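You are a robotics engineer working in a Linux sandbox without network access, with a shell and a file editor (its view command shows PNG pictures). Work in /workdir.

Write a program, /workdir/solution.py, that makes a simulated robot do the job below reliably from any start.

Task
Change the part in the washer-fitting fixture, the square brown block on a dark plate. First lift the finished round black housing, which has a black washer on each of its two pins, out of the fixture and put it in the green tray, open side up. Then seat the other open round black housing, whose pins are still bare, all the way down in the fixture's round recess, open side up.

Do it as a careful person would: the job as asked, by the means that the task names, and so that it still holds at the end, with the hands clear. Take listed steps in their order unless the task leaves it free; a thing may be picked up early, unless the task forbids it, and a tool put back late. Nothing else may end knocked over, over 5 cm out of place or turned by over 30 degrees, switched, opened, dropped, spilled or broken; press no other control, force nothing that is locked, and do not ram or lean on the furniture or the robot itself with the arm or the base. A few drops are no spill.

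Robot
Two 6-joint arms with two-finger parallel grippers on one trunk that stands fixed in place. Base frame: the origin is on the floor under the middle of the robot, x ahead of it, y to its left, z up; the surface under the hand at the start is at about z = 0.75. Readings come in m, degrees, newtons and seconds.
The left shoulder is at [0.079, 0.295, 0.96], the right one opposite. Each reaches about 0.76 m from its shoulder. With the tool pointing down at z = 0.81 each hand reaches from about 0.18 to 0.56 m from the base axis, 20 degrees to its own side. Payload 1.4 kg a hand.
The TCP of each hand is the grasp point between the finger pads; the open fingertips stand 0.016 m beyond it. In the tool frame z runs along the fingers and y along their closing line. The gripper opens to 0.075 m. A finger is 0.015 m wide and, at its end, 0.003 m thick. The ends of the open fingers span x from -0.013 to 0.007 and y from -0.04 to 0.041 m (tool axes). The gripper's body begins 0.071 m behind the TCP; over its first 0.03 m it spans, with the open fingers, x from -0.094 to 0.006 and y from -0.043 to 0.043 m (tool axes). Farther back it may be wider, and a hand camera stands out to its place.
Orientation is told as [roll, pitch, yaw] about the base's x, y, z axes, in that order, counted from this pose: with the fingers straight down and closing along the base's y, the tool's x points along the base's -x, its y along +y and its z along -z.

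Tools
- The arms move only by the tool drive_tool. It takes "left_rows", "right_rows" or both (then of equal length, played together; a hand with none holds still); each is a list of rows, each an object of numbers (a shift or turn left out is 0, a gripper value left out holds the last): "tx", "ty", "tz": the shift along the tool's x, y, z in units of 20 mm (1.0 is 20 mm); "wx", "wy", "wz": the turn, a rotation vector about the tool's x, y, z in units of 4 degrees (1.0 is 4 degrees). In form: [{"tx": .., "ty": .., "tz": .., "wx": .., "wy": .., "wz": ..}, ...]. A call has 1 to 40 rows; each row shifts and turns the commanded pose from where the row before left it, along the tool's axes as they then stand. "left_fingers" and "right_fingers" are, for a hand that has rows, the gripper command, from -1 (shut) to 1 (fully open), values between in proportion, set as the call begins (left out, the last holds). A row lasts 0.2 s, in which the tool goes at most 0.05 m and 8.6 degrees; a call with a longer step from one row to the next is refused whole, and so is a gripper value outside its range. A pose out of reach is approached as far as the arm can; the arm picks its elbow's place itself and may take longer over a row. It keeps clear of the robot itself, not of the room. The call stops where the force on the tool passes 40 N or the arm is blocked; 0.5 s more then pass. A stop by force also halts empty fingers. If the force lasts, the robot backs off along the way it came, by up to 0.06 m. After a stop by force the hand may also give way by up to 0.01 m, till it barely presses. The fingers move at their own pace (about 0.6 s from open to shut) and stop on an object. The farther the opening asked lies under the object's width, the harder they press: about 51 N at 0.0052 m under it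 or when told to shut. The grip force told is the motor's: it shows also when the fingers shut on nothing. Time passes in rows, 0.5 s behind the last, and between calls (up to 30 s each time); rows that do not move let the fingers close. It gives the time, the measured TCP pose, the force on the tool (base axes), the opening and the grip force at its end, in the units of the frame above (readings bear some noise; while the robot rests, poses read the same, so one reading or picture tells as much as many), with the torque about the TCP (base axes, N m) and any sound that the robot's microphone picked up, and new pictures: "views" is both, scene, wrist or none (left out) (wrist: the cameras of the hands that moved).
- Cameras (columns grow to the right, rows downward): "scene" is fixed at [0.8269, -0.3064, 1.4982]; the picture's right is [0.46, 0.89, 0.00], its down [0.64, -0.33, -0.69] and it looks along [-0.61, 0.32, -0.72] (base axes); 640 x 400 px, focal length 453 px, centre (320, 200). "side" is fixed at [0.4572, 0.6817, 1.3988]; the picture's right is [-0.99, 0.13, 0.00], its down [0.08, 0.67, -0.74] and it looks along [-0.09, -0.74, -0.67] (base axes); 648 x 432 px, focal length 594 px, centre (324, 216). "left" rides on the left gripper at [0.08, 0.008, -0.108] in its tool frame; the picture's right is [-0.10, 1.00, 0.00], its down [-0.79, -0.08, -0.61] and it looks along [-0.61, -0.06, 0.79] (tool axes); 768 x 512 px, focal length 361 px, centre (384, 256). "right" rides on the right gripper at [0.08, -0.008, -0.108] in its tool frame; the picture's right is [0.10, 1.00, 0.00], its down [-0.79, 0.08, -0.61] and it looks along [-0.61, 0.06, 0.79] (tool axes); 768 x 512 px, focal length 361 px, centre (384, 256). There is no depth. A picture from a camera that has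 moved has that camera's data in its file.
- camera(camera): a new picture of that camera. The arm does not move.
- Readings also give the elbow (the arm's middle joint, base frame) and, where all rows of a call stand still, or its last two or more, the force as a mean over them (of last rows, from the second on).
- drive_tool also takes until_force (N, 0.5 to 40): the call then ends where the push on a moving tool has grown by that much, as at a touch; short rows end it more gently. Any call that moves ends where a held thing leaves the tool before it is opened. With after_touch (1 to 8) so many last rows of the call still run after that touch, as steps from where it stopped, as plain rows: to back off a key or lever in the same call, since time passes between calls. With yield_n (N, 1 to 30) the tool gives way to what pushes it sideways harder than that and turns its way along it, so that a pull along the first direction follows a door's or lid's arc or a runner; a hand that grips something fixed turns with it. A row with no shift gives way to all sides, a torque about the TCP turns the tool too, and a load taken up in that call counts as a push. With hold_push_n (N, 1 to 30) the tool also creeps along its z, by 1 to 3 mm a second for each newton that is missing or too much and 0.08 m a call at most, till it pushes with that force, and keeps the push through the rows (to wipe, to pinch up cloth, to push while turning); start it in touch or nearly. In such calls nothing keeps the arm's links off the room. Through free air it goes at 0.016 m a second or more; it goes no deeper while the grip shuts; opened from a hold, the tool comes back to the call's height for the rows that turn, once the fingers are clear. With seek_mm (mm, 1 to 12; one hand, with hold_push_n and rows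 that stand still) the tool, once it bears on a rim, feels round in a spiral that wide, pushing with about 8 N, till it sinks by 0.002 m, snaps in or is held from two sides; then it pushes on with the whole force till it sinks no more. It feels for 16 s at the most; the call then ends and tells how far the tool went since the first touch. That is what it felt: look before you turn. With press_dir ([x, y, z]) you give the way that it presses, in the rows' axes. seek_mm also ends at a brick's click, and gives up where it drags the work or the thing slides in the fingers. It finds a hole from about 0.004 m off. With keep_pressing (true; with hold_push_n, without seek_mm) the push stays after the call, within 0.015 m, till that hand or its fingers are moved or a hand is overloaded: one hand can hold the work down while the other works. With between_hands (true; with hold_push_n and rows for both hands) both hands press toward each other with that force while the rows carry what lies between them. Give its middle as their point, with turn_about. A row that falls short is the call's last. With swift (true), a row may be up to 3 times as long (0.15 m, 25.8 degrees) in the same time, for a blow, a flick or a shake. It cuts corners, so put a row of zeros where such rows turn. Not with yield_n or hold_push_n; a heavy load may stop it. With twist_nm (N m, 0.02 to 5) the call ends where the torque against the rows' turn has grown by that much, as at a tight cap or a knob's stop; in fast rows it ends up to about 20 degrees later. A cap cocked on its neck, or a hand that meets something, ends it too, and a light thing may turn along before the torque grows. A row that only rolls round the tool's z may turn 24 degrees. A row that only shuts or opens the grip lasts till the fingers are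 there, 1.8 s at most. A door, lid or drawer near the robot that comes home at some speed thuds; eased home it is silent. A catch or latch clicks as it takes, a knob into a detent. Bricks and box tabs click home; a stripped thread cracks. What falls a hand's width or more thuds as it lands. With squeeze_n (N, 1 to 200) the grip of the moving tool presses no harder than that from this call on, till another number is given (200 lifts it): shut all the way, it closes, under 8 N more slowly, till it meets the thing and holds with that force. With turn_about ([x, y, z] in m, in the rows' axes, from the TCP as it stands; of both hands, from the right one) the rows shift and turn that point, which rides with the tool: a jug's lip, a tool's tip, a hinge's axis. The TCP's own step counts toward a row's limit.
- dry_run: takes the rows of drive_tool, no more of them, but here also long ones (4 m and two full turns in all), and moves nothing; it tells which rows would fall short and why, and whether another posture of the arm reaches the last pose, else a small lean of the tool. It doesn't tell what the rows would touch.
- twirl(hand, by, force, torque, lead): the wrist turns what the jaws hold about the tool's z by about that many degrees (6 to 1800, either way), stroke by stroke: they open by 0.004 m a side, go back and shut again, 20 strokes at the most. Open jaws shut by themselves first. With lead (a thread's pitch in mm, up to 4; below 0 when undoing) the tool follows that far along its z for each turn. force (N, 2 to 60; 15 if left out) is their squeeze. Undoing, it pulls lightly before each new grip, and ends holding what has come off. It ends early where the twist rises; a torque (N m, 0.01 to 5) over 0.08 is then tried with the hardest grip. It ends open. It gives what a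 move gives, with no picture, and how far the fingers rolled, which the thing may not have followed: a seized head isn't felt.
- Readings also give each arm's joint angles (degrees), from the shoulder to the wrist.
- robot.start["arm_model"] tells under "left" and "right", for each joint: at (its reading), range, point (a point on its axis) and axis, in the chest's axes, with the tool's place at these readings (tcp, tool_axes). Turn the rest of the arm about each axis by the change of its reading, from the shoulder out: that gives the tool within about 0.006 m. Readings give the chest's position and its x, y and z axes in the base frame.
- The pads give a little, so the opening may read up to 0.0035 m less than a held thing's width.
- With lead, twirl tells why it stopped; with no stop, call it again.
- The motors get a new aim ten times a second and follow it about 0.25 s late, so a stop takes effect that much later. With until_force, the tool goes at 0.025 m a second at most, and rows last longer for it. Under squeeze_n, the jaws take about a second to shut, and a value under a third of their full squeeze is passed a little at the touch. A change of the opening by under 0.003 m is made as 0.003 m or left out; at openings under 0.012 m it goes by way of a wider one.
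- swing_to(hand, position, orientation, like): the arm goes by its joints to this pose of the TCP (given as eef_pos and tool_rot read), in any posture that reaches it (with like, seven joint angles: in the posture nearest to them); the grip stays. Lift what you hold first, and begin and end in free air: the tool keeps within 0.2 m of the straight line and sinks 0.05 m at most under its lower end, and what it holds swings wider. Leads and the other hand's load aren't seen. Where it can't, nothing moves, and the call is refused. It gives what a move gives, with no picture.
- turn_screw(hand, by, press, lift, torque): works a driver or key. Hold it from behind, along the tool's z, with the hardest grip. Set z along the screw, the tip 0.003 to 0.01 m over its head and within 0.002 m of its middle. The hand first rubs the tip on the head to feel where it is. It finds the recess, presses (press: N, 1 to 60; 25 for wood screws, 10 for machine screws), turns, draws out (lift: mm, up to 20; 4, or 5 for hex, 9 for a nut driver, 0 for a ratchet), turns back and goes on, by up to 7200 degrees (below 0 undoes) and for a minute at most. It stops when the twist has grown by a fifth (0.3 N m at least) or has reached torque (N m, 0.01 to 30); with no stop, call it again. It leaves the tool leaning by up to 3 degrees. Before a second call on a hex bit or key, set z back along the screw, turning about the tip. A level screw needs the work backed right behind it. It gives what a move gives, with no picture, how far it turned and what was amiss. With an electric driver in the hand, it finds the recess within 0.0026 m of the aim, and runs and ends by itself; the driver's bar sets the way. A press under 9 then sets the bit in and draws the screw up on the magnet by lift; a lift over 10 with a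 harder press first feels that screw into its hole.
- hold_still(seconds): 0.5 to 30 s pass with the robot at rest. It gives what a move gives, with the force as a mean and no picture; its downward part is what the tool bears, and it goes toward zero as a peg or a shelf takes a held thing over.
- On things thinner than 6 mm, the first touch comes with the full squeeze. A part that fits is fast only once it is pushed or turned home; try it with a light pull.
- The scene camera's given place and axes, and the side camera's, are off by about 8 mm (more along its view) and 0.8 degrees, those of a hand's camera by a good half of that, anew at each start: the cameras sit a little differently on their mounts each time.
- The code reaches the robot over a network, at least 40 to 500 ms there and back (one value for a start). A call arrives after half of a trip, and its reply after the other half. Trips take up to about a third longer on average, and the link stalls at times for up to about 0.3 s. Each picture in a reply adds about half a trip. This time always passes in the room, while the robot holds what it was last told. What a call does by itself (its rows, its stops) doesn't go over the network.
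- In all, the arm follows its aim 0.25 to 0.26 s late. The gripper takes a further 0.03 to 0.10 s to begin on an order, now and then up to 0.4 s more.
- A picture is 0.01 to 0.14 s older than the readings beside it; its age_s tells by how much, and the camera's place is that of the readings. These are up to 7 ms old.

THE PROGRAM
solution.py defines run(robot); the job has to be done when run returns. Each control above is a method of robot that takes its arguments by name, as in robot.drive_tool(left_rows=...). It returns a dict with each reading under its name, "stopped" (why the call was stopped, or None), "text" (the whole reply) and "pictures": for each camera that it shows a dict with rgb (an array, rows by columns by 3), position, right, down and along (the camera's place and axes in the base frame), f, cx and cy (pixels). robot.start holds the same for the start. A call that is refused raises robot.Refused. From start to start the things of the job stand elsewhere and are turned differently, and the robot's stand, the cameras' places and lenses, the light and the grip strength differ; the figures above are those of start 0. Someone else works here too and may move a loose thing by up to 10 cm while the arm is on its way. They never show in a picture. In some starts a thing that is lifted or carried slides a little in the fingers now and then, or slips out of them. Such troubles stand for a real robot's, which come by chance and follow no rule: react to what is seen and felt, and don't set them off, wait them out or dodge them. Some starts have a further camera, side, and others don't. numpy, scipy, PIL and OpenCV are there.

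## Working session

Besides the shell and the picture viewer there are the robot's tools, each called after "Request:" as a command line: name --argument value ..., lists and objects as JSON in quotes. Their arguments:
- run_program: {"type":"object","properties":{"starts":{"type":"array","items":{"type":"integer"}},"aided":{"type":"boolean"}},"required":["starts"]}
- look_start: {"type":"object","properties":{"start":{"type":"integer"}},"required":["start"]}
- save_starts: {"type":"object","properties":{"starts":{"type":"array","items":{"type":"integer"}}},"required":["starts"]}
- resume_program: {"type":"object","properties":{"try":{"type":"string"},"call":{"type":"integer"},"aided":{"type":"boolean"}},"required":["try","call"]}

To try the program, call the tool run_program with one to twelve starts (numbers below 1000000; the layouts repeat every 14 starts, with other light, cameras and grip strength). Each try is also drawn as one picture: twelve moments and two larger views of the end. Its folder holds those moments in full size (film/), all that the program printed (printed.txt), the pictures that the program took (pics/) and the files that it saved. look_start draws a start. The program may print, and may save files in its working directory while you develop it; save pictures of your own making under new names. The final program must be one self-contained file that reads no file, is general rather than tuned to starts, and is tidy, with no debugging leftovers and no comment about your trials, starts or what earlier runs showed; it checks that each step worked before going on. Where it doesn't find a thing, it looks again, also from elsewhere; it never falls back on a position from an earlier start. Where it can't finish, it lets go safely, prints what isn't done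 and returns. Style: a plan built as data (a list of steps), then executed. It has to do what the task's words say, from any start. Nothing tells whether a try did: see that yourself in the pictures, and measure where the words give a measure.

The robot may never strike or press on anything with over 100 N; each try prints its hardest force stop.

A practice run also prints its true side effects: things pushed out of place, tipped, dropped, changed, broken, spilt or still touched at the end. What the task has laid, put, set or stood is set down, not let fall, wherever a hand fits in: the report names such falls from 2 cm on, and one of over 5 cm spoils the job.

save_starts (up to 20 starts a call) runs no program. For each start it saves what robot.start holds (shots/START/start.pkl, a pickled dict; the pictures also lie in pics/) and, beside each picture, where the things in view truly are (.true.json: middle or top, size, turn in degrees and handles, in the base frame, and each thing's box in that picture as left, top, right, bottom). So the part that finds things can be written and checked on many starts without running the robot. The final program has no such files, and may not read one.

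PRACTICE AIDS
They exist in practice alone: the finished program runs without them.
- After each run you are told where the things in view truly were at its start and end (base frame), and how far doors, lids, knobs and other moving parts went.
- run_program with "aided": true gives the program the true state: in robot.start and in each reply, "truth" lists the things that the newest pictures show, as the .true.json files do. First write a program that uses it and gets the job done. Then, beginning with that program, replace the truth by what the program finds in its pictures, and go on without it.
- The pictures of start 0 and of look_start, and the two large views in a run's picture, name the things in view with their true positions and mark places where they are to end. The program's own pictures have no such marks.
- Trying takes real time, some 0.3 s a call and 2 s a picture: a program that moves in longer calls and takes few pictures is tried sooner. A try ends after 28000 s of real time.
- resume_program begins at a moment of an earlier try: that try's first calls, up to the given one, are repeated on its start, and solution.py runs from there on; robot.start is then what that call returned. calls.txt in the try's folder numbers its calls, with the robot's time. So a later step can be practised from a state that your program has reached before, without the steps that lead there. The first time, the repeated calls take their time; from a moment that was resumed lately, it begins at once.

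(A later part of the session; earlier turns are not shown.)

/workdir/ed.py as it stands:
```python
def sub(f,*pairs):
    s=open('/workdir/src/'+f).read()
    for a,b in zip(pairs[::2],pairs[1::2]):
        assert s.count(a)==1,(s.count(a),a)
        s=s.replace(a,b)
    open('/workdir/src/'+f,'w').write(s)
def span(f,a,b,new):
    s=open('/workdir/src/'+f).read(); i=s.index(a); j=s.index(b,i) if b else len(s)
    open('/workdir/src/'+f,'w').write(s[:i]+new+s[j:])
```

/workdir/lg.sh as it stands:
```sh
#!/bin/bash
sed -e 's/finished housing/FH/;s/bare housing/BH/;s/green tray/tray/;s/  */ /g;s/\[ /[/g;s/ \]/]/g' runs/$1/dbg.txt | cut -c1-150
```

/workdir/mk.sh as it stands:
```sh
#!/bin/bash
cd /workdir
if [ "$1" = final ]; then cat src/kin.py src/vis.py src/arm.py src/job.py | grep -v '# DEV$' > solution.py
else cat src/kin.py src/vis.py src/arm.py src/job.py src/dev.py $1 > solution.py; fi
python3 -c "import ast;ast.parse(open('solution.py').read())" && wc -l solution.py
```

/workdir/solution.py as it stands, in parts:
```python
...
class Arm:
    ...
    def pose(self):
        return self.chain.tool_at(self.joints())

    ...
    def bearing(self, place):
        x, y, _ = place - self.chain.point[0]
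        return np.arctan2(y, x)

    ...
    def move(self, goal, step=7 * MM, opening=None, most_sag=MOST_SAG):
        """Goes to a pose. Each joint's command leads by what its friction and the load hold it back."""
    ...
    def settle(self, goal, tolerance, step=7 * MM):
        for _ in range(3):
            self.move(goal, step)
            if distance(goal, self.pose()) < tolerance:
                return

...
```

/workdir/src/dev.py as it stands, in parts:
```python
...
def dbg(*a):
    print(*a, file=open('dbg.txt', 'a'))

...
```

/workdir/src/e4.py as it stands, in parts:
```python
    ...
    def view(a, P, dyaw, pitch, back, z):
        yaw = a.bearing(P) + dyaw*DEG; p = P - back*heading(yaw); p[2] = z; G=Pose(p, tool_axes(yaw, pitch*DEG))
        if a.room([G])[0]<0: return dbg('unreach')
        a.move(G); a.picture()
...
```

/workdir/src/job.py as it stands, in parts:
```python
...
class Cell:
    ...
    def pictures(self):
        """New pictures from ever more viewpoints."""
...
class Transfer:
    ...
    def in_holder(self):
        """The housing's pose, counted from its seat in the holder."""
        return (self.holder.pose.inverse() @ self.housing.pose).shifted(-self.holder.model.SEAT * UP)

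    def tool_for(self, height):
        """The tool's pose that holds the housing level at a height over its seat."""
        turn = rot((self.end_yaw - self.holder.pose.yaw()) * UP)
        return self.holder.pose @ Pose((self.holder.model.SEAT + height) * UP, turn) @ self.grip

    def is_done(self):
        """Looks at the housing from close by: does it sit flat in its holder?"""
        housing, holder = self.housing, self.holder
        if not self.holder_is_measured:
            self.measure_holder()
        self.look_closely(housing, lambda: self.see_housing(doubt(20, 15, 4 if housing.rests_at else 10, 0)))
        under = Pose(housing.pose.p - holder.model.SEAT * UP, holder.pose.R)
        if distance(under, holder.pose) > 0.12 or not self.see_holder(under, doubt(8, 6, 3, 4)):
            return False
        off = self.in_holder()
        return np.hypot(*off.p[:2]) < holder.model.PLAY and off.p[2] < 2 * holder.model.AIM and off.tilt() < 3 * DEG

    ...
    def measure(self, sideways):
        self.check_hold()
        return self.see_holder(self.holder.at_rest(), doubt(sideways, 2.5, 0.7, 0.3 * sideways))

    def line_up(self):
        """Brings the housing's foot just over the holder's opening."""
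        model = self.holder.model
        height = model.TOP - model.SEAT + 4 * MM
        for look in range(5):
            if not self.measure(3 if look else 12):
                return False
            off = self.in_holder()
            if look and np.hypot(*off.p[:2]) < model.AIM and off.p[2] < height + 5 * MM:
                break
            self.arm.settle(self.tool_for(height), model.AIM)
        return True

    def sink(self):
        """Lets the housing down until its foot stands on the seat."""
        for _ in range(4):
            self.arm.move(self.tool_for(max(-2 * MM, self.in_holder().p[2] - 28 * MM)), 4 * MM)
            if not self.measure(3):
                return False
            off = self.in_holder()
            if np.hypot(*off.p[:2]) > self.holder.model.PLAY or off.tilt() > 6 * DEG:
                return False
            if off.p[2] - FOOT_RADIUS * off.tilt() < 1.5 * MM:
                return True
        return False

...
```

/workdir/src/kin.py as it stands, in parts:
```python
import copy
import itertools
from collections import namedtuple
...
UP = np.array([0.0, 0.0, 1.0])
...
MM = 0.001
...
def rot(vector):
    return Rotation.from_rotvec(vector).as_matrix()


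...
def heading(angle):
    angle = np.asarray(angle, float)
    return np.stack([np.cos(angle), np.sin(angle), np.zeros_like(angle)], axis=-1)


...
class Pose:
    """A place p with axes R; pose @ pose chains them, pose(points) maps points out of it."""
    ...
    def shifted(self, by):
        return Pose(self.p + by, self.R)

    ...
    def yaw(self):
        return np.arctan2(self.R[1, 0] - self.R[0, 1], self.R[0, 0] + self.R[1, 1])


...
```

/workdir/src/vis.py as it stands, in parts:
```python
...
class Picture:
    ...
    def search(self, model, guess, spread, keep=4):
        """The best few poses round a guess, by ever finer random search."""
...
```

```bash
cd /workdir && python3 sm.py 016 | cut -c1-170; ./lg.sh 016_start16 | grep -v '^ #\|^calib' | awk '/-- choose_grip/{p=1} /-- let_go/{p=0} !p' | cut -c1-118; ./lg.sh 016_start16 | awk '/-- lower/{c++} c>=2' | grep 'see fix' | cut -c1-110
```

```text
start100  bar0.72 cal0.78 fin0.75 fix0.80 gre0.77 w [3.7, 3.7] | F n5 phi-46 pit-12 dz0 dp0 B n11 phi-41 pit-6 dz0 dp0 | {} 0
start119  bar0.80 cal0.77 fin0.78 fix0.93 gre0.74 w [3.6, 4.1] | F n5 phi-41 pit-5 dz0 dp0 B n6 phi-42 pit5 dz0 dp0 | {} 0
start16   bar0.83 cal0.85 fin0.75 fix0.79 gre0.77 w [3.7, 3.7] | F n5 phi-47 pit-11 dz4 dp1 B n14 phi-32 pit-11 dz5 dp4 | {} 0
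start60   bar0.74 cal0.76 fin0.80 fix0.82 gre0.76 w [3.4, 3.7] | F n5 phi-40 pit-6 dz0 dp0 B n9 phi-34 pit-13 dz0 dp0 | {} 1
-- find
find FH 0.69 [495.1 -91.4 775.] tilt 2.6
find FH 0.66 [292.6 81.8 775.] tilt 3.2
fixture under it 0.95 [495.9 -90.1 750.3] yaw 0.2
-- find
find tray 0.77 [377.3 -427.5 750.] tilt 2.3
-- find
find BH 0.70 [508.8 -63. 750.] tilt 2.6
find BH 0.66 [300.5 115.6 750.] tilt 3.1
-- measure_holder
see tray 0.88 [16.8 43.9 -0.1] tilt 1.3 REL [100.8 292.7 19.3] 3.5 TRUE 125 358 low 25 tilt 0
 learn [-0.1 0.9 -3.1] chi 0.2 [0. -0. -0.1 -0.7 1. -0.] [0.1 0. -0.1]
see FH 0.80 [25.6 59.3 1.5] z 26.5 tilt 0.8 r 93.1 z 118.5 phi -40 lean -0.5 pitch -9.9 TRUE 125 358 low 25 tilt 0
 learn [0.7 1. -1.7] chi 1.8 [-0. 0.2 -0.4 -0.7 1.5 -0.] [0.2 0.5 -0.7]
-- let_go
see FH 0.76 [1.3 1.1 2.9] z 4.4 tilt 0.4 r 36.2 z 141.0 phi -118 lean 0.6 pitch -10.2 TRUE 0 -2 low 4 tilt 0
see tray 0.87 [1.8 0.7 -1.] tilt 0.7 REL [-1.8 -0.8 5.] 0.3 TRUE 0 -2 low 4 tilt 0
-- measure_holder
see fixture 0.79 [27.5 56.5 -0.1] tilt 0.2 REL [-222.9 149.1 -0.2] 3.3 TRUE -203 212 low 0 tilt 0
 learn [-0.1 -0.2 -0.5] chi 0.2 [-0. 0.2 -0.3 -0.7 1.7 -0.3] [-0.1 -0.1 -0.3]
see BH 0.83 [20.3 65.8 4.] z 4.0 tilt 0.9 r 101.4 z 140.9 phi -23 lean -0.6 pitch -9.7 TRUE -203 212 low 0 tilt 0
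 learn [2. 1.4 -1.8] chi 4.5 [-0. 0.5 -0.3 -0.6 2.1 -0.2] [0.9 0.9 -0.7]
-- let_go
see BH 0.83 [-1. -3.4 0.7] z 22.1 tilt 0.7 r 67.1 z 124.0 phi -40 lean -0.9 pitch -20.5 TRUE 1 0 low 25 tilt 0
see fixture 0.99 [-0.6 -0.3 -0.2] tilt 0.2 REL [0.7 0.2 25.2] 0.6 TRUE 1 0 low 25 tilt 0
-- park
-- park
see fixture 0.96 [4.2 -3.4 -2.5] tilt 0.3 REL [-7.2 0.1 57.7] 2.4 TRUE -7 0 low 56 tilt 2
see fixture 0.93 [-0.9 1. -2.8] tilt 0.1 REL [0.7 -0.9 41.3] 0.0 TRUE 1 -2 low 42 tilt 0
see fixture 0.91 [-0.9 0.6 -4.5] tilt 0.1 REL [10.5 3.8 37.3] 2.7 TRUE 10 2 low 34 tilt 3
see fixture 0.91 [1.2 0.4 -2.5] tilt 0.2 REL [10.7 1.8 66.9] 2.8 TRUE 10 1 low 64 tilt 3
see fixture 0.94 [-1.1 -0.4 -3.6] tilt 0.1 REL [1.4 1.6 41.7] 0.0 TRUE 1 1 low 42 tilt 0
see fixture 0.84 [1.1 -0.2 -2.8] tilt 0.2 REL [1.1 1.4 43.3] 0.1 TRUE 1 0 low 44 tilt 0
see fixture 0.91 [0.1 -1.2 -3.2] tilt 0.4 REL [-3.6 -1. 38.7] 1.0 TRUE -4 -2 low 38 tilt 1
see fixture 0.93 [0.7 -0.3 -3.1] tilt 0.2 REL [1.4 1.5 42.4] 0.7 TRUE 1 0 low 42 tilt 1
see fixture 0.82 [-2.1 2. -4.2] tilt 0.1 REL [10. 3.6 37.1] 2.6 TRUE 9 2 low 34 tilt 3
see fixture 0.92 [1.2 0.3 -2.4] tilt 0.1 REL [6.6 0.9 64.5] 1.5 TRUE 6 0 low 63 tilt 1
see fixture 0.91 [-0.5 0. -2.9] tilt 0.1 REL [1.1 0.9 42.2] 0.2 TRUE 1 0 low 42 tilt 0
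see fixture 0.86 [0.5 -0.4 -2.6] tilt 0.2 REL [-0.9 -0.7 39.6] 0.4 TRUE -1 -2 low 39 tilt 0
see fixture 0.95 [-0.8 -0.7 -3.9] tilt 0.2 REL [0.7 0.6 25.2] 0.1 TRUE 0 0 low 25 tilt 0
see fixture 0.99 [-0.6 -0.3 -0.2] tilt 0.2 REL [0.7 0.2 25.2] 0.6 TRUE 1 0 low 25 tilt 0
```

```bash
cd /workdir && cat > sq.py <<'E'
import sys,glob,re,numpy as np
for pat in sys.argv[1:]:
  for d in sorted(glob.glob(f'runs/{pat}_start*')):
    ph='';o=[]
    for l in open(d+'/dbg.txt'):
        if l.startswith('--'): ph=l[3:].strip()
        if ph=='lower' and l.startswith('see fixture'):
            v=[float(x) for x in re.search(r'REL \[(.*?)\]',l)[1].split()]
            o.append('|' if v[2]>50 else '%.1f,%.1f@%.0f'%tuple(v) if v[2]>27.5 else 'IN')
    if len(o)>4: print(d[5:].replace('_start',':'),' '.join(o))
E
python3 sq.py 011 012 013 014 016
```

```text
011:10 | -0.9,1.0@38 -1.8,0.8@40 -0.9,1.2@39 -1.2,-0.5@40 IN
011:3 -6.1,13.0@49 -0.4,1.2@36 -3.7,-0.8@40 -1.3,1.8@38 -0.7,1.5@39 IN
011:4 | -2.0,0.0@44 -2.0,0.1@40 -0.8,-1.6@42 -0.8,-0.0@40 IN
011:8 | -1.4,1.8@39 -2.7,1.6@37 -0.3,2.5@41 -1.1,-0.7@40 IN
011:9 -5.4,5.8@49 -2.8,1.7@38 -1.2,-0.2@39 -1.6,-1.0@40 -1.0,-1.2@41 IN
012:12 -3.8,-0.9@49 1.0,-0.7@40 -3.2,1.2@39 0.4,-0.1@42 IN
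012:23 | -2.2,-0.9@38 0.2,0.0@42 9.0,-5.3@37 | -0.6,0.6@38 IN
012:24 | -1.1,1.1@40 -1.8,0.2@39 -0.4,-0.4@40 IN
012:30 | 1.9,1.1@40 -1.8,1.0@39 -3.1,0.9@39 -2.5,2.8@38 IN
012:42 | -3.3,0.7@38 -2.2,0.3@40 -0.6,-0.1@40 IN
013:50 -10.5,4.8@48 -3.9,1.5@38 -2.9,0.7@40 -1.2,-1.2@37 -2.7,1.5@38 IN
013:53 | -1.0,-1.3@42 -1.9,1.5@38 -0.7,1.3@38 -0.7,2.4@38 IN
013:54 | -4.5,1.6@37 -0.6,-0.6@40 4.2,-4.0@36 | -0.6,-1.0@41 IN
013:55 -4.4,6.0@49 -1.8,3.9@37 -4.3,-1.3@39 0.7,1.7@40 -0.5,0.4@42 IN
014:52 | -1.9,-0.4@40 -1.2,-0.9@40 0.6,-0.0@41 IN
014:57 | | 0.3,-2.3@43 -3.7,0.7@39 0.4,0.7@41 IN
014:58 | -1.3,0.3@39 0.4,0.7@40 3.0,0.8@37 3.3,1.1@37 3.4,1.0@37 | -2.2,0.7@37 0.0,1.1@41 IN
014:59 | -2.1,1.9@38 -1.9,1.1@39 -0.1,-1.2@41 -0.9,-0.7@40 IN
014:60 | -1.3,1.9@36 -2.7,0.1@36 -1.4,0.0@38 -3.5,0.8@37 IN
016:100 | -1.8,2.3@37 -0.7,1.3@40 1.3,0.1@42 -0.8,-1.0@42 1.0,-4.6@37 | -3.1,1.4@38 -0.5,-0.9@41 IN
016:119 | 0.7,-1.8@42 -1.6,0.7@40 -1.1,0.3@40 IN
016:16 | 0.7,-0.9@41 10.5,3.8@37 | 1.4,1.6@42 1.1,1.4@43 -3.6,-1.0@39 1.4,1.5@42 10.0,3.6@37 | 1.1,0.9@42 -0.9,-0.7@40 IN
016:60 | 0.1,-1.1@38 9.6,-10.0@37 | 1.3,-0.5@40 -1.2,0.9@41 0.5,0.2@42 IN
```

```bash
cd /workdir && python3 - <<'E'
from ed import *
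span('job.py','    def line_up(self):','    def sink(self)','''    def line_up(self):
        """Brings the housing's foot just over the holder's opening; tells whether the holder was in view."""
        model = self.holder.model
        short = -1.3 * MM * heading(self.arm.bearing(self.holder.pose.p))  # the arm gives way outward as it bears down
        for look in range(5):
            if not self.measure(3 if look else 12):
                return False
            goal = self.over_seat(model.TOP - model.SEAT + 4 * MM).shifted(short)
            off = self.housing.pose.p - goal.p
            if look and np.hypot(*off[:2]) < model.AIM and off[2] < 5 * MM:
                break
            self.arm.settle(goal @ self.grip, model.AIM)
        return True

''')
span('job.py','    def tool_for(self','    def is_done','''    def over_seat(self, height):
        """The housing's pose when it hangs level at a height over its seat."""
        turn = rot((self.end_yaw - self.holder.pose.yaw()) * UP)
        return self.holder.pose @ Pose((self.holder.model.SEAT + height) * UP, turn)

''')
sub('job.py','self.arm.move(self.tool_for(max(-2 * MM, self.in_holder().p[2] - 28 * MM)), 4 * MM)','self.arm.move(self.over_seat(max(-2 * MM, self.in_holder().p[2] - 28 * MM)) @ self.grip, 4 * MM)')
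sub('kin.py','import copy\n','''"""Changes the part in the washer-fitting fixture.

The finished housing goes from the fixture into the green tray, then the bare housing is seated in the fixture.
Things are located by fitting edge models to the pictures. A hand pinches a housing by its wall and is steered by
its own camera, which sees housing and holder together. make_plan lists the steps; run carries them out.
"""
import copy
''')
E
./mk.sh; ./mk.sh final; awk 'length>120{print FILENAME": "FNR": "length}' solution.py; python3 -m pyflakes solution.py 2>&1 | head; grep -n 'dbg\|LOG\|note(' solution.py; ./mk.sh
```

```text
1067 solution.py
1013 solution.py
python3.13: No module named pyflakes
1067 solution.py
```

Request:
run_program --starts '[200,201,202,203,204,205,206,207,208,209,210,211]'

```text
start 200: the program ran to its end; ended at 142 s after 83 calls; force stops 0; side effects: none; picture: runs/017_start200/film.png
truly, at the start (base frame, m): fully fitted round housing middle [0.52, 0.019, 0.8], turned -90.0 degrees; pass tray top [0.325, -0.268, 0.754], turned 36.0 degrees; empty round housing middle [0.348, 0.244, 0.775], turned 122.0 degrees; brown nest top [0.52, 0.02, 0.775], turned -90.0 degrees; pass tray middle [0.325, -0.268, 0.77], turned 36.0 degrees; rubber washer middle [0.541, -0.001, 0.81], turned -90.0 degrees; rubber washer middle [0.541, 0.049, 0.81], turned -90.0 degrees; brown nest fixture middle [0.523, 0.016, 0.769], turned -90.0 degrees; housing cover middle [0.595, -0.19, 0.765], turned -90.0 degrees; tablet button middle [0.63, 0.292, 0.761], slid to -0.0 (shut 0.0, open 0.001); tablet middle [0.596, 0.396, 0.799], turned -9.0 degrees
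truly, at the end (base frame, m): fully fitted round housing middle [0.326, -0.266, 0.779], turned -52.0 degrees; pass tray top [0.325, -0.268, 0.754], turned 36.0 degrees; empty round housing middle [0.521, 0.019, 0.8], turned 38.0 degrees; brown nest top [0.52, 0.02, 0.775], turned -90.0 degrees; rubber washer middle [0.355, -0.27, 0.789], turned -52.0 degrees; rubber washer middle [0.324, -0.23, 0.789], turned -52.0 degrees; pass tray middle [0.325, -0.268, 0.77], turned 36.0 degrees; tablet middle [0.596, 0.396, 0.799], turned -9.0 degrees; housing cover middle [0.595, -0.19, 0.765], turned -90.0 degrees; tablet button middle [0.63, 0.292, 0.761], slid to -0.0 (shut 0.0, open 0.001)
truly, parts that move: tablet button slides from 0 (shut) to 1 (open) mm: -0 at the start, -0 to -0 on the way, -0 at the end; black box lid turns from 0 (shut) to 170 (open) degrees: -0 at the start, -0 to -0 on the way, -0 at the end; console power switch turns from 0 (shut) to 50 (open) degrees: 50 at the start, 50 to 50 on the way, 50 at the end; green button slides from 0 (shut) to 3 (open) mm: -0 at the start, -0 to -0 on the way, -0 at the end
Trying to seat the bare housing in the fixture: the left arm stopped short (stopped in row 9 (left hand): the held thing left the tool; the commanded pose is now the measured one).
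The part is changed.

start 201: the program ran to its end; ended at 128 s after 64 calls; force stops 0; side effects: none; picture: runs/017_start201/film.png
truly, at the start (base frame, m): fully fitted round housing middle [0.52, -0.031, 0.8], turned -90.0 degrees; pass tray top [0.332, -0.168, 0.754], turned 10.0 degrees; empty round housing middle [0.341, 0.212, 0.775], turned 52.0 degrees; brown nest top [0.52, -0.03, 0.775], turned -90.0 degrees; pass tray middle [0.332, -0.168, 0.77], turned 10.0 degrees; rubber washer middle [0.541, -0.051, 0.81], turned -90.0 degrees; rubber washer middle [0.541, -0.001, 0.81], turned -90.0 degrees; brown nest fixture middle [0.523, -0.034, 0.769], turned -90.0 degrees; housing cover middle [0.595, -0.24, 0.765], turned -90.0 degrees; tablet middle [0.596, 0.346, 0.799], turned -9.0 degrees; tablet button middle [0.63, 0.242, 0.761], slid to -0.0 (shut 0.0, open 0.001)
truly, at the end (base frame, m): fully fitted round housing middle [0.333, -0.17, 0.779], turned 4.0 degrees; pass tray top [0.332, -0.168, 0.754], turned 10.0 degrees; empty round housing middle [0.522, -0.029, 0.8], turned 155.0 degrees; brown nest top [0.521, -0.03, 0.775], turned -90.0 degrees; rubber washer middle [0.302, -0.151, 0.789], turned 4.0 degrees; rubber washer middle [0.352, -0.148, 0.789], turned 4.0 degrees; pass tray middle [0.332, -0.168, 0.77], turned 10.0 degrees; tablet middle [0.596, 0.346, 0.799], turned -9.0 degrees; housing cover middle [0.595, -0.24, 0.765], turned -90.0 degrees; tablet button middle [0.63, 0.242, 0.761], slid to -0.0 (shut 0.0, open 0.001); black box lid middle [0.66, 0.434, 0.806], turned to -0.0 degrees (shut 0.0, open 170.0); brown nest fixture middle [0.523, -0.033, 0.769], turned -90.0 degrees; black accessory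 box middle [0.66, 0.433, 0.777], turned -99.0 degrees
truly, parts that move: tablet button slides from 0 (shut) to 1 (open) mm: -0 at the start, -0 to -0 on the way, -0 at the end; black box lid turns from 0 (shut) to 170 (open) degrees: -0 at the start, -0 to -0 on the way, -0 at the end; inspect button slides from 0 (shut) to 3 (open) mm: -0 at the start, -0 to -0 on the way, -0 at the end; console power switch turns from 0 (shut) to 50 (open) degrees: 50 at the start, 50 to 50 on the way, 50 at the end; green button slides from 0 (shut) to 3 (open) mm: -0 at the start, -0 to -0 on the way, -0 at the end
The part is changed.

start 202: the program ran to its end; ended at 139 s after 70 calls; force stops 0; side effects: none; picture: runs/017_start202/film.png
truly, at the start (base frame, m): fully fitted round housing middle [0.52, 0.019, 0.8], turned -90.0 degrees; pass tray top [0.364, -0.289, 0.754], turned -112.0 degrees; empty round housing middle [0.356, 0.314, 0.775], turned 0.0 degrees; brown nest top [0.52, 0.02, 0.775], turned -90.0 degrees; rubber washer middle [0.541, -0.001, 0.81], turned -90.0 degrees; pass tray middle [0.364, -0.289, 0.77], turned -112.0 degrees; rubber washer middle [0.541, 0.049, 0.81], turned -90.0 degrees; brown nest fixture middle [0.523, 0.016, 0.769], turned -90.0 degrees; housing cover middle [0.595, -0.19, 0.765], turned -90.0 degrees
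truly, at the end (base frame, m): fully fitted round housing middle [0.363, -0.288, 0.779], turned -25.0 degrees; pass tray top [0.364, -0.289, 0.754], turned -112.0 degrees; empty round housing middle [0.521, 0.019, 0.8], turned 36.0 degrees; brown nest top [0.52, 0.02, 0.775], turned -90.0 degrees; rubber washer middle [0.345, -0.256, 0.789], turned -25.0 degrees; rubber washer middle [0.391, -0.277, 0.789], turned -25.0 degrees; pass tray middle [0.364, -0.289, 0.77], turned -112.0 degrees; tablet middle [0.596, 0.396, 0.799], turned -9.0 degrees; housing cover middle [0.595, -0.19, 0.765], turned -90.0 degrees; tablet button middle [0.63, 0.292, 0.761], slid to -0.0 (shut 0.0, open 0.001); black accessory box middle [0.66, 0.483, 0.777], turned -99.0 degrees; brown nest fixture middle [0.523, 0.017, 0.769], turned -90.0 degrees
truly, parts that move: tablet button slides from 0 (shut) to 1 (open) mm: -0 at the start, -0 to -0 on the way, -0 at the end; black box lid turns from 0 (shut) to 170 (open) degrees: -0 at the start, -0 to -0 on the way, -0 at the end; inspect button slides from 0 (shut) to 3 (open) mm: -0 at the start, -0 to -0 on the way, -0 at the end; console power switch turns from 0 (shut) to 50 (open) degrees: 50 at the start, 50 to 50 on the way, 50 at the end; green button slides from 0 (shut) to 3 (open) mm: -0 at the start, -0 to -0 on the way, -0 at the end
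The part is changed.

start 203: the program ran to its end; ended at 128 s after 70 calls; force stops 0; side effects: none; picture: runs/017_start203/film.png
truly, at the start (base frame, m): fully fitted round housing middle [0.52, 0.019, 0.8], turned -90.0 degrees; pass tray top [0.318, -0.275, 0.754], turned -148.0 degrees; empty round housing middle [0.326, 0.286, 0.775], turned -88.0 degrees; brown nest top [0.52, 0.02, 0.775], turned -90.0 degrees; pass tray middle [0.318, -0.275, 0.77], turned -148.0 degrees; rubber washer middle [0.541, 0.049, 0.81], turned -90.0 degrees; rubber washer middle [0.541, -0.001, 0.81], turned -90.0 degrees; brown nest fixture middle [0.523, 0.016, 0.769], turned -90.0 degrees; housing cover middle [0.595, -0.19, 0.765], turned -90.0 degrees; tablet button middle [0.63, 0.292, 0.761], slid to -0.0 (shut 0.0, open 0.001); tablet middle [0.596, 0.396, 0.799], turned -9.0 degrees
truly, at the end (base frame, m): fully fitted round housing middle [0.32, -0.275, 0.779], turned -52.0 degrees; pass tray top [0.318, -0.275, 0.754], turned -148.0 degrees; empty round housing middle [0.521, 0.019, 0.8], turned -177.0 degrees; brown nest top [0.52, 0.02, 0.775], turned -90.0 degrees; rubber washer middle [0.349, -0.278, 0.789], turned -52.0 degrees; rubber washer middle [0.318, -0.239, 0.789], turned -52.0 degrees; pass tray middle [0.318, -0.275, 0.77], turned -148.0 degrees; tablet middle [0.596, 0.396, 0.799], turned -9.0 degrees; housing cover middle [0.595, -0.19, 0.765], turned -90.0 degrees; tablet button middle [0.63, 0.292, 0.761], slid to -0.0 (shut 0.0, open 0.001); black box lid middle [0.66, 0.484, 0.806], turned to -0.0 degrees (shut 0.0, open 170.0)
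truly, parts that move: tablet button slides from 0 (shut) to 1 (open) mm: -0 at the start, -0 to -0 on the way, -0 at the end; black box lid turns from 0 (shut) to 170 (open) degrees: -0 at the start, -0 to -0 on the way, -0 at the end; green button slides from 0 (shut) to 3 (open) mm: -0 at the start, -0 to -0 on the way, -0 at the end
The part is changed.

start 204: the program ran to its end; ended at 168 s after 95 calls; force stops 0; side effects: none; picture: runs/017_start204/film.png
truly, at the start (base frame, m): fully fitted round housing middle [0.52, -0.031, 0.8], turned -90.0 degrees; pass tray top [0.334, -0.331, 0.754], turned 99.0 degrees; empty round housing middle [0.345, 0.208, 0.775], turned -155.0 degrees; brown nest top [0.52, -0.03, 0.775], turned -90.0 degrees; pass tray middle [0.334, -0.331, 0.77], turned 99.0 degrees; rubber washer middle [0.541, -0.051, 0.81], turned -90.0 degrees; brown nest fixture middle [0.523, -0.034, 0.769], turned -90.0 degrees; rubber washer middle [0.541, -0.001, 0.81], turned -90.0 degrees; housing cover middle [0.595, -0.24, 0.765], turned -90.0 degrees
truly, at the end (base frame, m): fully fitted round housing middle [0.336, -0.33, 0.779], turned -6.0 degrees; pass tray top [0.334, -0.331, 0.754], turned 99.0 degrees; empty round housing middle [0.521, -0.029, 0.8], turned 135.0 degrees; brown nest top [0.52, -0.03, 0.775], turned -90.0 degrees; rubber washer middle [0.309, -0.306, 0.789], turned -6.0 degrees; rubber washer middle [0.359, -0.311, 0.789], turned -6.0 degrees; pass tray middle [0.334, -0.331, 0.77], turned 99.0 degrees; tablet middle [0.596, 0.346, 0.799], turned -9.0 degrees; housing cover middle [0.595, -0.24, 0.765], turned -90.0 degrees; brown nest fixture middle [0.523, -0.034, 0.769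], turned -90.0 degrees; tablet button middle [0.63, 0.242, 0.761], slid to -0.0 (shut 0.0, open 0.001); black box lid middle [0.66, 0.434, 0.806], turned to -0.0 degrees (shut 0.0, open 170.0)
truly, parts that move: tablet button slides from 0 (shut) to 1 (open) mm: -0 at the start, -0 to -0 on the way, -0 at the end; black box lid turns from 0 (shut) to 170 (open) degrees: -0 at the start, -0 to -0 on the way, -0 at the end; console power switch turns from 0 (shut) to 50 (open) degrees: 50 at the start, 50 to 50 on the way, 50 at the end; inspect button slides from 0 (shut) to 3 (open) mm: -0 at the start, -0 to -0 on the way, -0 at the end; reset button slides from 0 (shut) to 3 (open) mm: -0 at the start, -0 to -0 on the way, -0 at the end; clear button slides from 0 (shut) to 3 (open) mm: -0 at the start, -0 to -0 on the way, -0 at the end; green button slides from 0 (shut) to 3 (open) mm: -0 at the start, -0 to -0 on the way, -0 at the end
Trying to put the finished housing in the green tray: the right arm stopped short (stopped in row 7 (right hand): the held thing left the tool; the commanded pose is now the measured one).
The part is changed.

start 205: the program ran to its end; ended at 149 s after 89 calls; force stops 0; side effects: none; picture: runs/017_start205/film.png
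truly, at the start (base frame, m): fully fitted round housing middle [0.57, 0.019, 0.8], turned -90.0 degrees; pass tray top [0.418, -0.224, 0.754], turned 155.0 degrees; empty round housing middle [0.437, 0.262, 0.775], turned -120.0 degrees; brown nest top [0.57, 0.02, 0.775], turned -90.0 degrees; pass tray middle [0.418, -0.224, 0.77], turned 155.0 degrees; rubber washer middle [0.591, -0.001, 0.81], turned -90.0 degrees; rubber washer middle [0.591, 0.049, 0.81], turned -90.0 degrees; brown nest fixture middle [0.573, 0.016, 0.769], turned -90.0 degrees; housing cover middle [0.645, -0.19, 0.765], turned -90.0 degrees
truly, at the end (base frame, m): fully fitted round housing middle [0.419, -0.224, 0.779], turned -32.0 degrees; pass tray top [0.418, -0.224, 0.754], turned 155.0 degrees; empty round housing middle [0.571, 0.019, 0.8], turned -175.0 degrees; brown nest top [0.57, 0.02, 0.775], turned -90.0 degrees; rubber washer middle [0.404, -0.191, 0.789], turned -32.0 degrees; rubber washer middle [0.448, -0.217, 0.789], turned -32.0 degrees; pass tray middle [0.418, -0.224, 0.77], turned 155.0 degrees; tablet middle [0.646, 0.396, 0.799], turned -9.0 degrees; housing cover middle [0.645, -0.19, 0.765], turned -90.0 degrees
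truly, parts that move: tablet button slides from 0 (shut) to 1 (open) mm: -0 at the start, -0 to -0 on the way, -0 at the end; console power switch turns from 0 (shut) to 50 (open) degrees: 50 at the start, 50 to 50 on the way, 50 at the end; green button slides from 0 (shut) to 3 (open) mm: -0 at the start, -0 to -0 on the way, -0 at the end; black box lid turns from 0 (shut) to 170 (open) degrees: -0 at the start, -0 to -0 on the way, -0 at the end
The part is changed.

start 206: the program ran to its end; ended at 112 s after 61 calls; force stops 0; side effects: none; picture: runs/017_start206/film.png
truly, at the start (base frame, m): fully fitted round housing middle [0.47, 0.069, 0.8], turned -90.0 degrees; pass tray top [0.351, -0.271, 0.754], turned 144.0 degrees; empty round housing middle [0.345, 0.288, 0.775], turned 140.0 degrees; brown nest top [0.47, 0.07, 0.775], turned -90.0 degrees; rubber washer middle [0.491, 0.099, 0.81], turned -90.0 degrees; rubber washer middle [0.491, 0.049, 0.81], turned -90.0 degrees; brown nest fixture middle [0.473, 0.066, 0.769], turned -90.0 degrees; pass tray middle [0.351, -0.271, 0.77], turned 144.0 degrees; housing cover middle [0.545, -0.14, 0.765], turned -90.0 degrees; tablet button middle [0.58, 0.342, 0.761], slid to -0.0 (shut 0.0, open 0.001); tablet middle [0.546, 0.446, 0.799], turned -9.0 degrees
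truly, at the end (base frame, m): fully fitted round housing middle [0.352, -0.272, 0.779], turned -27.0 degrees; pass tray top [0.351, -0.271, 0.754], turned 144.0 degrees; empty round housing middle [0.47, 0.07, 0.8], turned 164.0 degrees; brown nest top [0.47, 0.07, 0.775], turned -90.0 degrees; rubber washer middle [0.335, -0.24, 0.789], turned -27.0 degrees; rubber washer middle [0.38, -0.263, 0.789], turned -27.0 degrees; pass tray middle [0.351, -0.271, 0.77], turned 144.0 degrees; tablet middle [0.546, 0.446, 0.799], turned -9.0 degrees; tablet button middle [0.58, 0.342, 0.761], slid to -0.0 (shut 0.0, open 0.001); housing cover middle [0.545, -0.14, 0.765], turned -90.0 degrees; brown nest fixture middle [0.473, 0.066, 0.769], turned -90.0 degrees; black box lid middle [0.61, 0.534, 0.806], turned to -0.0 degrees (shut 0.0, open 170.0); green push-button switch middle [0.651, 0.376, 0.767], turned -23.0 degrees; reject tray middle [0.56, -0.595, 0.77], turned -90.0 degrees; black accessory box middle [0.61, 0.533, 0.777], turned -99.0 degrees
truly, parts that move: tablet button slides from 0 (shut) to 1 (open) mm: -0 at the start, -0 to -0 on the way, -0 at the end; black box lid turns from 0 (shut) to 170 (open) degrees: -0 at the start, -0 to -0 on the way, -0 at the end; console power switch turns from 0 (shut) to 50 (open) degrees: 50 at the start, 50 to 50 on the way, 50 at the end; green button slides from 0 (shut) to 3 (open) mm: -0 at the start, -0 to -0 on the way, -0 at the end
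The part is changed.

start 207: the program ran to its end; ended at 130 s after 79 calls; force stops 0; side effects: none; picture: runs/017_start207/film.png
truly, at the start (base frame, m): fully fitted round housing middle [0.52, -0.031, 0.8], turned -90.0 degrees; pass tray top [0.308, -0.293, 0.754], turned 101.0 degrees; empty round housing middle [0.353, 0.184, 0.775], turned 117.0 degrees; brown nest top [0.52, -0.03, 0.775], turned -90.0 degrees; rubber washer middle [0.541, -0.001, 0.81], turned -90.0 degrees; pass tray middle [0.308, -0.293, 0.77], turned 101.0 degrees; rubber washer middle [0.541, -0.051, 0.81], turned -90.0 degrees; brown nest fixture middle [0.523, -0.034, 0.769], turned -90.0 degrees; tablet button middle [0.63, 0.242, 0.761], slid to -0.0 (shut 0.0, open 0.001); housing cover middle [0.595, -0.24, 0.765], turned -90.0 degrees; tablet middle [0.596, 0.346, 0.799], turned -9.0 degrees
truly, at the end (base frame, m): fully fitted round housing middle [0.307, -0.291, 0.779], turned -9.0 degrees; pass tray top [0.308, -0.293, 0.754], turned 101.0 degrees; empty round housing middle [0.519, -0.03, 0.8], turned 163.0 degrees; brown nest top [0.52, -0.03, 0.775], turned -90.0 degrees; rubber washer middle [0.281, -0.266, 0.789], turned -9.0 degrees; rubber washer middle [0.331, -0.274, 0.789], turned -9.0 degrees; pass tray middle [0.308, -0.293, 0.77], turned 101.0 degrees; tablet middle [0.596, 0.346, 0.799], turned -9.0 degrees; housing cover middle [0.595, -0.24, 0.765], turned -90.0 degrees; tablet button middle [0.63, 0.242, 0.761], slid to -0.0 (shut 0.0, open 0.001); black box lid middle [0.66, 0.434, 0.806], turned to -0.0 degrees (shut 0.0, open 170.0); black accessory box middle [0.66, 0.433, 0.777], turned -99.0 degrees
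truly, parts that move: tablet button slides from 0 (shut) to 1 (open) mm: -0 at the start, -0 to -0 on the way, -0 at the end; black box lid turns from 0 (shut) to 170 (open) degrees: -0 at the start, -0 to -0 on the way, -0 at the end; console power switch turns from 0 (shut) to 50 (open) degrees: 50 at the start, 50 to 50 on the way, 50 at the end; inspect button slides from 0 (shut) to 3 (open) mm: -0 at the start, -0 to -0 on the way, -0 at the end; green button slides from 0 (shut) to 3 (open) mm: -0 at the start, -0 to -0 on the way, -0 at the end
The part is changed.

start 208: the program ran to its end; ended at 120 s after 67 calls; force stops 0; side effects: none; picture: runs/017_start208/film.png
truly, at the start (base frame, m): fully fitted round housing middle [0.52, 0.069, 0.8], turned -90.0 degrees; pass tray top [0.363, -0.175, 0.754], turned 156.0 degrees; empty round housing middle [0.377, 0.256, 0.775], turned 106.0 degrees; brown nest top [0.52, 0.07, 0.775], turned -90.0 degrees; pass tray middle [0.363, -0.175, 0.77], turned 156.0 degrees; rubber washer middle [0.541, 0.099, 0.81], turned -90.0 degrees; rubber washer middle [0.541, 0.049, 0.81], turned -90.0 degrees; brown nest fixture middle [0.523, 0.066, 0.769], turned -90.0 degrees; housing cover middle [0.595, -0.14, 0.765], turned -90.0 degrees; tablet button middle [0.63, 0.342, 0.761], slid to -0.0 (shut 0.0, open 0.001); tablet middle [0.596, 0.446, 0.799], turned -9.0 degrees; green push-button switch middle [0.701, 0.376, 0.767], turned -23.0 degrees
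truly, at the end (base frame, m): fully fitted round housing middle [0.363, -0.173, 0.779], turned -26.0 degrees; pass tray top [0.363, -0.175, 0.754], turned 156.0 degrees; empty round housing middle [0.52, 0.069, 0.8], turned 169.0 degrees; brown nest top [0.52, 0.07, 0.775], turned -90.0 degrees; rubber washer middle [0.346, -0.141, 0.789], turned -26.0 degrees; rubber washer middle [0.391, -0.163, 0.789], turned -26.0 degrees; pass tray middle [0.363, -0.175, 0.77], turned 156.0 degrees; tablet middle [0.596, 0.446, 0.799], turned -9.0 degrees; tablet button middle [0.63, 0.342, 0.761], slid to -0.0 (shut 0.0, open 0.001); brown nest fixture middle [0.523, 0.067, 0.769], turned -90.0 degrees; housing cover middle [0.595, -0.14, 0.765], turned -90.0 degrees
truly, parts that move: tablet button slides from 0 (shut) to 1 (open) mm: -0 at the start, -0 to -0 on the way, -0 at the end; console power switch turns from 0 (shut) to 50 (open) degrees: 50 at the start, 50 to 50 on the way, 50 at the end; inspect button slides from 0 (shut) to 3 (open) mm: -0 at the start, -0 to -0 on the way, -0 at the end; black box lid turns from 0 (shut) to 170 (open) degrees: -0 at the start, -0 to -0 on the way, -0 at the end; green button slides from 0 (shut) to 3 (open) mm: -0 at the start, -0 to -0 on the way, -0 at the end
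The part is changed.

start 209: the program ran to its end; ended at 117 s after 63 calls; force stops 0; side effects: none; picture: runs/017_start209/film.png
truly, at the start (base frame, m): fully fitted round housing middle [0.52, 0.019, 0.8], turned -90.0 degrees; pass tray top [0.302, -0.15, 0.754], turned -177.0 degrees; empty round housing middle [0.331, 0.273, 0.775], turned 8.0 degrees; brown nest top [0.52, 0.02, 0.775], turned -90.0 degrees; pass tray middle [0.302, -0.15, 0.77], turned -177.0 degrees; rubber washer middle [0.541, -0.001, 0.81], turned -90.0 degrees; rubber washer middle [0.541, 0.049, 0.81], turned -90.0 degrees; brown nest fixture middle [0.523, 0.016, 0.769], turned -90.0 degrees; housing cover middle [0.595, -0.19, 0.765], turned -90.0 degrees; tablet button middle [0.63, 0.292, 0.761], slid to -0.0 (shut 0.0, open 0.001); tablet middle [0.596, 0.396, 0.799], turned -9.0 degrees
truly, at the end (base frame, m): fully fitted round housing middle [0.302, -0.147, 0.779], turned 6.0 degrees; pass tray top [0.302, -0.15, 0.754], turned -177.0 degrees; empty round housing middle [0.52, 0.02, 0.8], turned 34.0 degrees; brown nest top [0.52, 0.02, 0.775], turned -90.0 degrees; rubber washer middle [0.27, -0.13, 0.789], turned 6.0 degrees; pass tray middle [0.302, -0.15, 0.77], turned -177.0 degrees; rubber washer middle [0.321, -0.124, 0.789], turned 6.0 degrees; tablet middle [0.596, 0.396, 0.799], turned -9.0 degrees; housing cover middle [0.595, -0.19, 0.765], turned -90.0 degrees; tablet button middle [0.63, 0.292, 0.761], slid to -0.0 (shut 0.0, open 0.001)
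truly, parts that move: tablet button slides from 0 (shut) to 1 (open) mm: -0 at the start, -0 to -0 on the way, -0 at the end; black box lid turns from 0 (shut) to 170 (open) degrees: -0 at the start, -0 to -0 on the way, -0 at the end; inspect button slides from 0 (shut) to 3 (open) mm: -0 at the start, -0 to -0 on the way, -0 at the end; green button slides from 0 (shut) to 3 (open) mm: -0 at the start, -0 to -0 on the way, -0 at the end
The part is changed.

start 210: the program ran to its end; ended at 1093 s after 735 calls; force stops 0; side effects: none; picture: runs/017_start210/film.png
truly, at the start (base frame, m): fully fitted round housing middle [0.52, 0.069, 0.8], turned -90.0 degrees; pass tray top [0.347, -0.189, 0.754], turned 41.0 degrees; empty round housing middle [0.329, 0.255, 0.775], turned 21.0 degrees; brown nest top [0.52, 0.07, 0.775], turned -90.0 degrees; rubber washer middle [0.541, 0.099, 0.81], turned -90.0 degrees; rubber washer middle [0.541, 0.049, 0.81], turned -90.0 degrees; pass tray middle [0.347, -0.189, 0.77], turned 41.0 degrees; brown nest fixture middle [0.523, 0.066, 0.769], turned -90.0 degrees; tablet button middle [0.63, 0.342, 0.761], slid to -0.0 (shut 0.0, open 0.001); tablet middle [0.596, 0.446, 0.799], turned -9.0 degrees; housing cover middle [0.595, -0.14, 0.765], turned -90.0 degrees
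truly, at the end (base frame, m): fully fitted round housing middle [0.346, -0.188, 0.779], turned -42.0 degrees; pass tray top [0.347, -0.189, 0.754], turned 41.0 degrees; empty round housing middle [0.339, 0.306, 0.775], turned 17.0 degrees; brown nest top [0.526, 0.07, 0.775], turned -90.0 degrees; rubber washer middle [0.376, -0.187, 0.789], turned -42.0 degrees; rubber washer middle [0.338, -0.153, 0.789], turned -42.0 degrees; pass tray middle [0.347, -0.189, 0.77], turned 41.0 degrees; tablet middle [0.596, 0.446, 0.799], turned -9.0 degrees; housing cover middle [0.595, -0.14, 0.765], turned -90.0 degrees; tablet button middle [0.63, 0.342, 0.761], slid to -0.0 (shut 0.0, open 0.001); brown nest fixture middle [0.528, 0.067, 0.769], turned -90.0 degrees
truly, parts that move: tablet button slides from 0 (shut) to 1 (open) mm: -0 at the start, -0 to -0 on the way, -0 at the end; console power switch turns from 0 (shut) to 50 (open) degrees: 50 at the start, 50 to 50 on the way, 50 at the end; inspect button slides from 0 (shut) to 3 (open) mm: -0 at the start, -0 to -0 on the way, -0 at the end; green button slides from 0 (shut) to 3 (open) mm: -0 at the start, -0 to -0 on the way, -0 at the end; black box lid turns from 0 (shut) to 170 (open) degrees: -0 at the start, -0 to -0 on the way, -0 at the end
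Trying to seat the bare housing in the fixture: the bare housing is no longer where it was.
Trying to seat the bare housing in the fixture: the bare housing doesn't go down into the fixture.
Trying to seat the bare housing in the fixture: the bare housing doesn't go down into the fixture.
Trying to seat the bare housing in the fixture: the bare housing doesn't go down into the fixture.
Trying to seat the bare housing in the fixture: the bare housing doesn't go down into the fixture.
Trying to seat the bare housing in the fixture: the bare housing doesn't go down into the fixture.
Trying to seat the bare housing in the fixture: the bare housing doesn't go down into the fixture.
Trying to seat the bare housing in the fixture: the bare housing doesn't go down into the fixture.
Trying to seat the bare housing in the fixture: the bare housing doesn't go down into the fixture.
Not done: seat the bare housing in the fixture.

start 211: the program ran to its end; ended at 134 s after 76 calls; force stops 0; side effects: none; picture: runs/017_start211/film.png
truly, at the start (base frame, m): fully fitted round housing middle [0.57, 0.069, 0.8], turned -90.0 degrees; pass tray top [0.462, -0.191, 0.754], turned -25.0 degrees; empty round housing middle [0.426, 0.338, 0.775], turned -73.0 degrees; brown nest top [0.57, 0.07, 0.775], turned -90.0 degrees; pass tray middle [0.462, -0.191, 0.77], turned -25.0 degrees; rubber washer middle [0.591, 0.099, 0.81], turned -90.0 degrees; rubber washer middle [0.591, 0.049, 0.81], turned -90.0 degrees; brown nest fixture middle [0.573, 0.066, 0.769], turned -90.0 degrees; tablet button middle [0.68, 0.342, 0.761], slid to -0.0 (shut 0.0, open 0.001); tablet middle [0.646, 0.446, 0.799], turned -9.0 degrees; housing cover middle [0.645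, -0.14, 0.765], turned -90.0 degrees
truly, at the end (base frame, m): fully fitted round housing middle [0.465, -0.191, 0.779], turned -24.0 degrees; pass tray top [0.462, -0.191, 0.754], turned -25.0 degrees; empty round housing middle [0.57, 0.07, 0.8], turned -106.0 degrees; brown nest top [0.57, 0.07, 0.775], turned -90.0 degrees; rubber washer middle [0.446, -0.16, 0.789], turned -24.0 degrees; pass tray middle [0.462, -0.191, 0.77], turned -25.0 degrees; rubber washer middle [0.492, -0.18, 0.789], turned -24.0 degrees; tablet middle [0.646, 0.446, 0.799], turned -9.0 degrees
truly, parts that move: tablet button slides from 0 (shut) to 1 (open) mm: -0 at the start, -0 to -0 on the way, -0 at the end; console power switch turns from 0 (shut) to 50 (open) degrees: 50 at the start, 50 to 50 on the way, 50 at the end; reset button slides from 0 (shut) to 3 (open) mm: -0 at the start, -0 to -0 on the way, -0 at the end; clear button slides from 0 (shut) to 3 (open) mm: -0 at the start, -0 to -0 on the way, -0 at the end; green button slides from 0 (shut) to 3 (open) mm: -0 at the start, -0 to -0 on the way, -0 at the end; black box lid turns from 0 (shut) to 170 (open) degrees: -0 at the start, -0 to -0 on the way, -0 at the end
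The part is changed.
```

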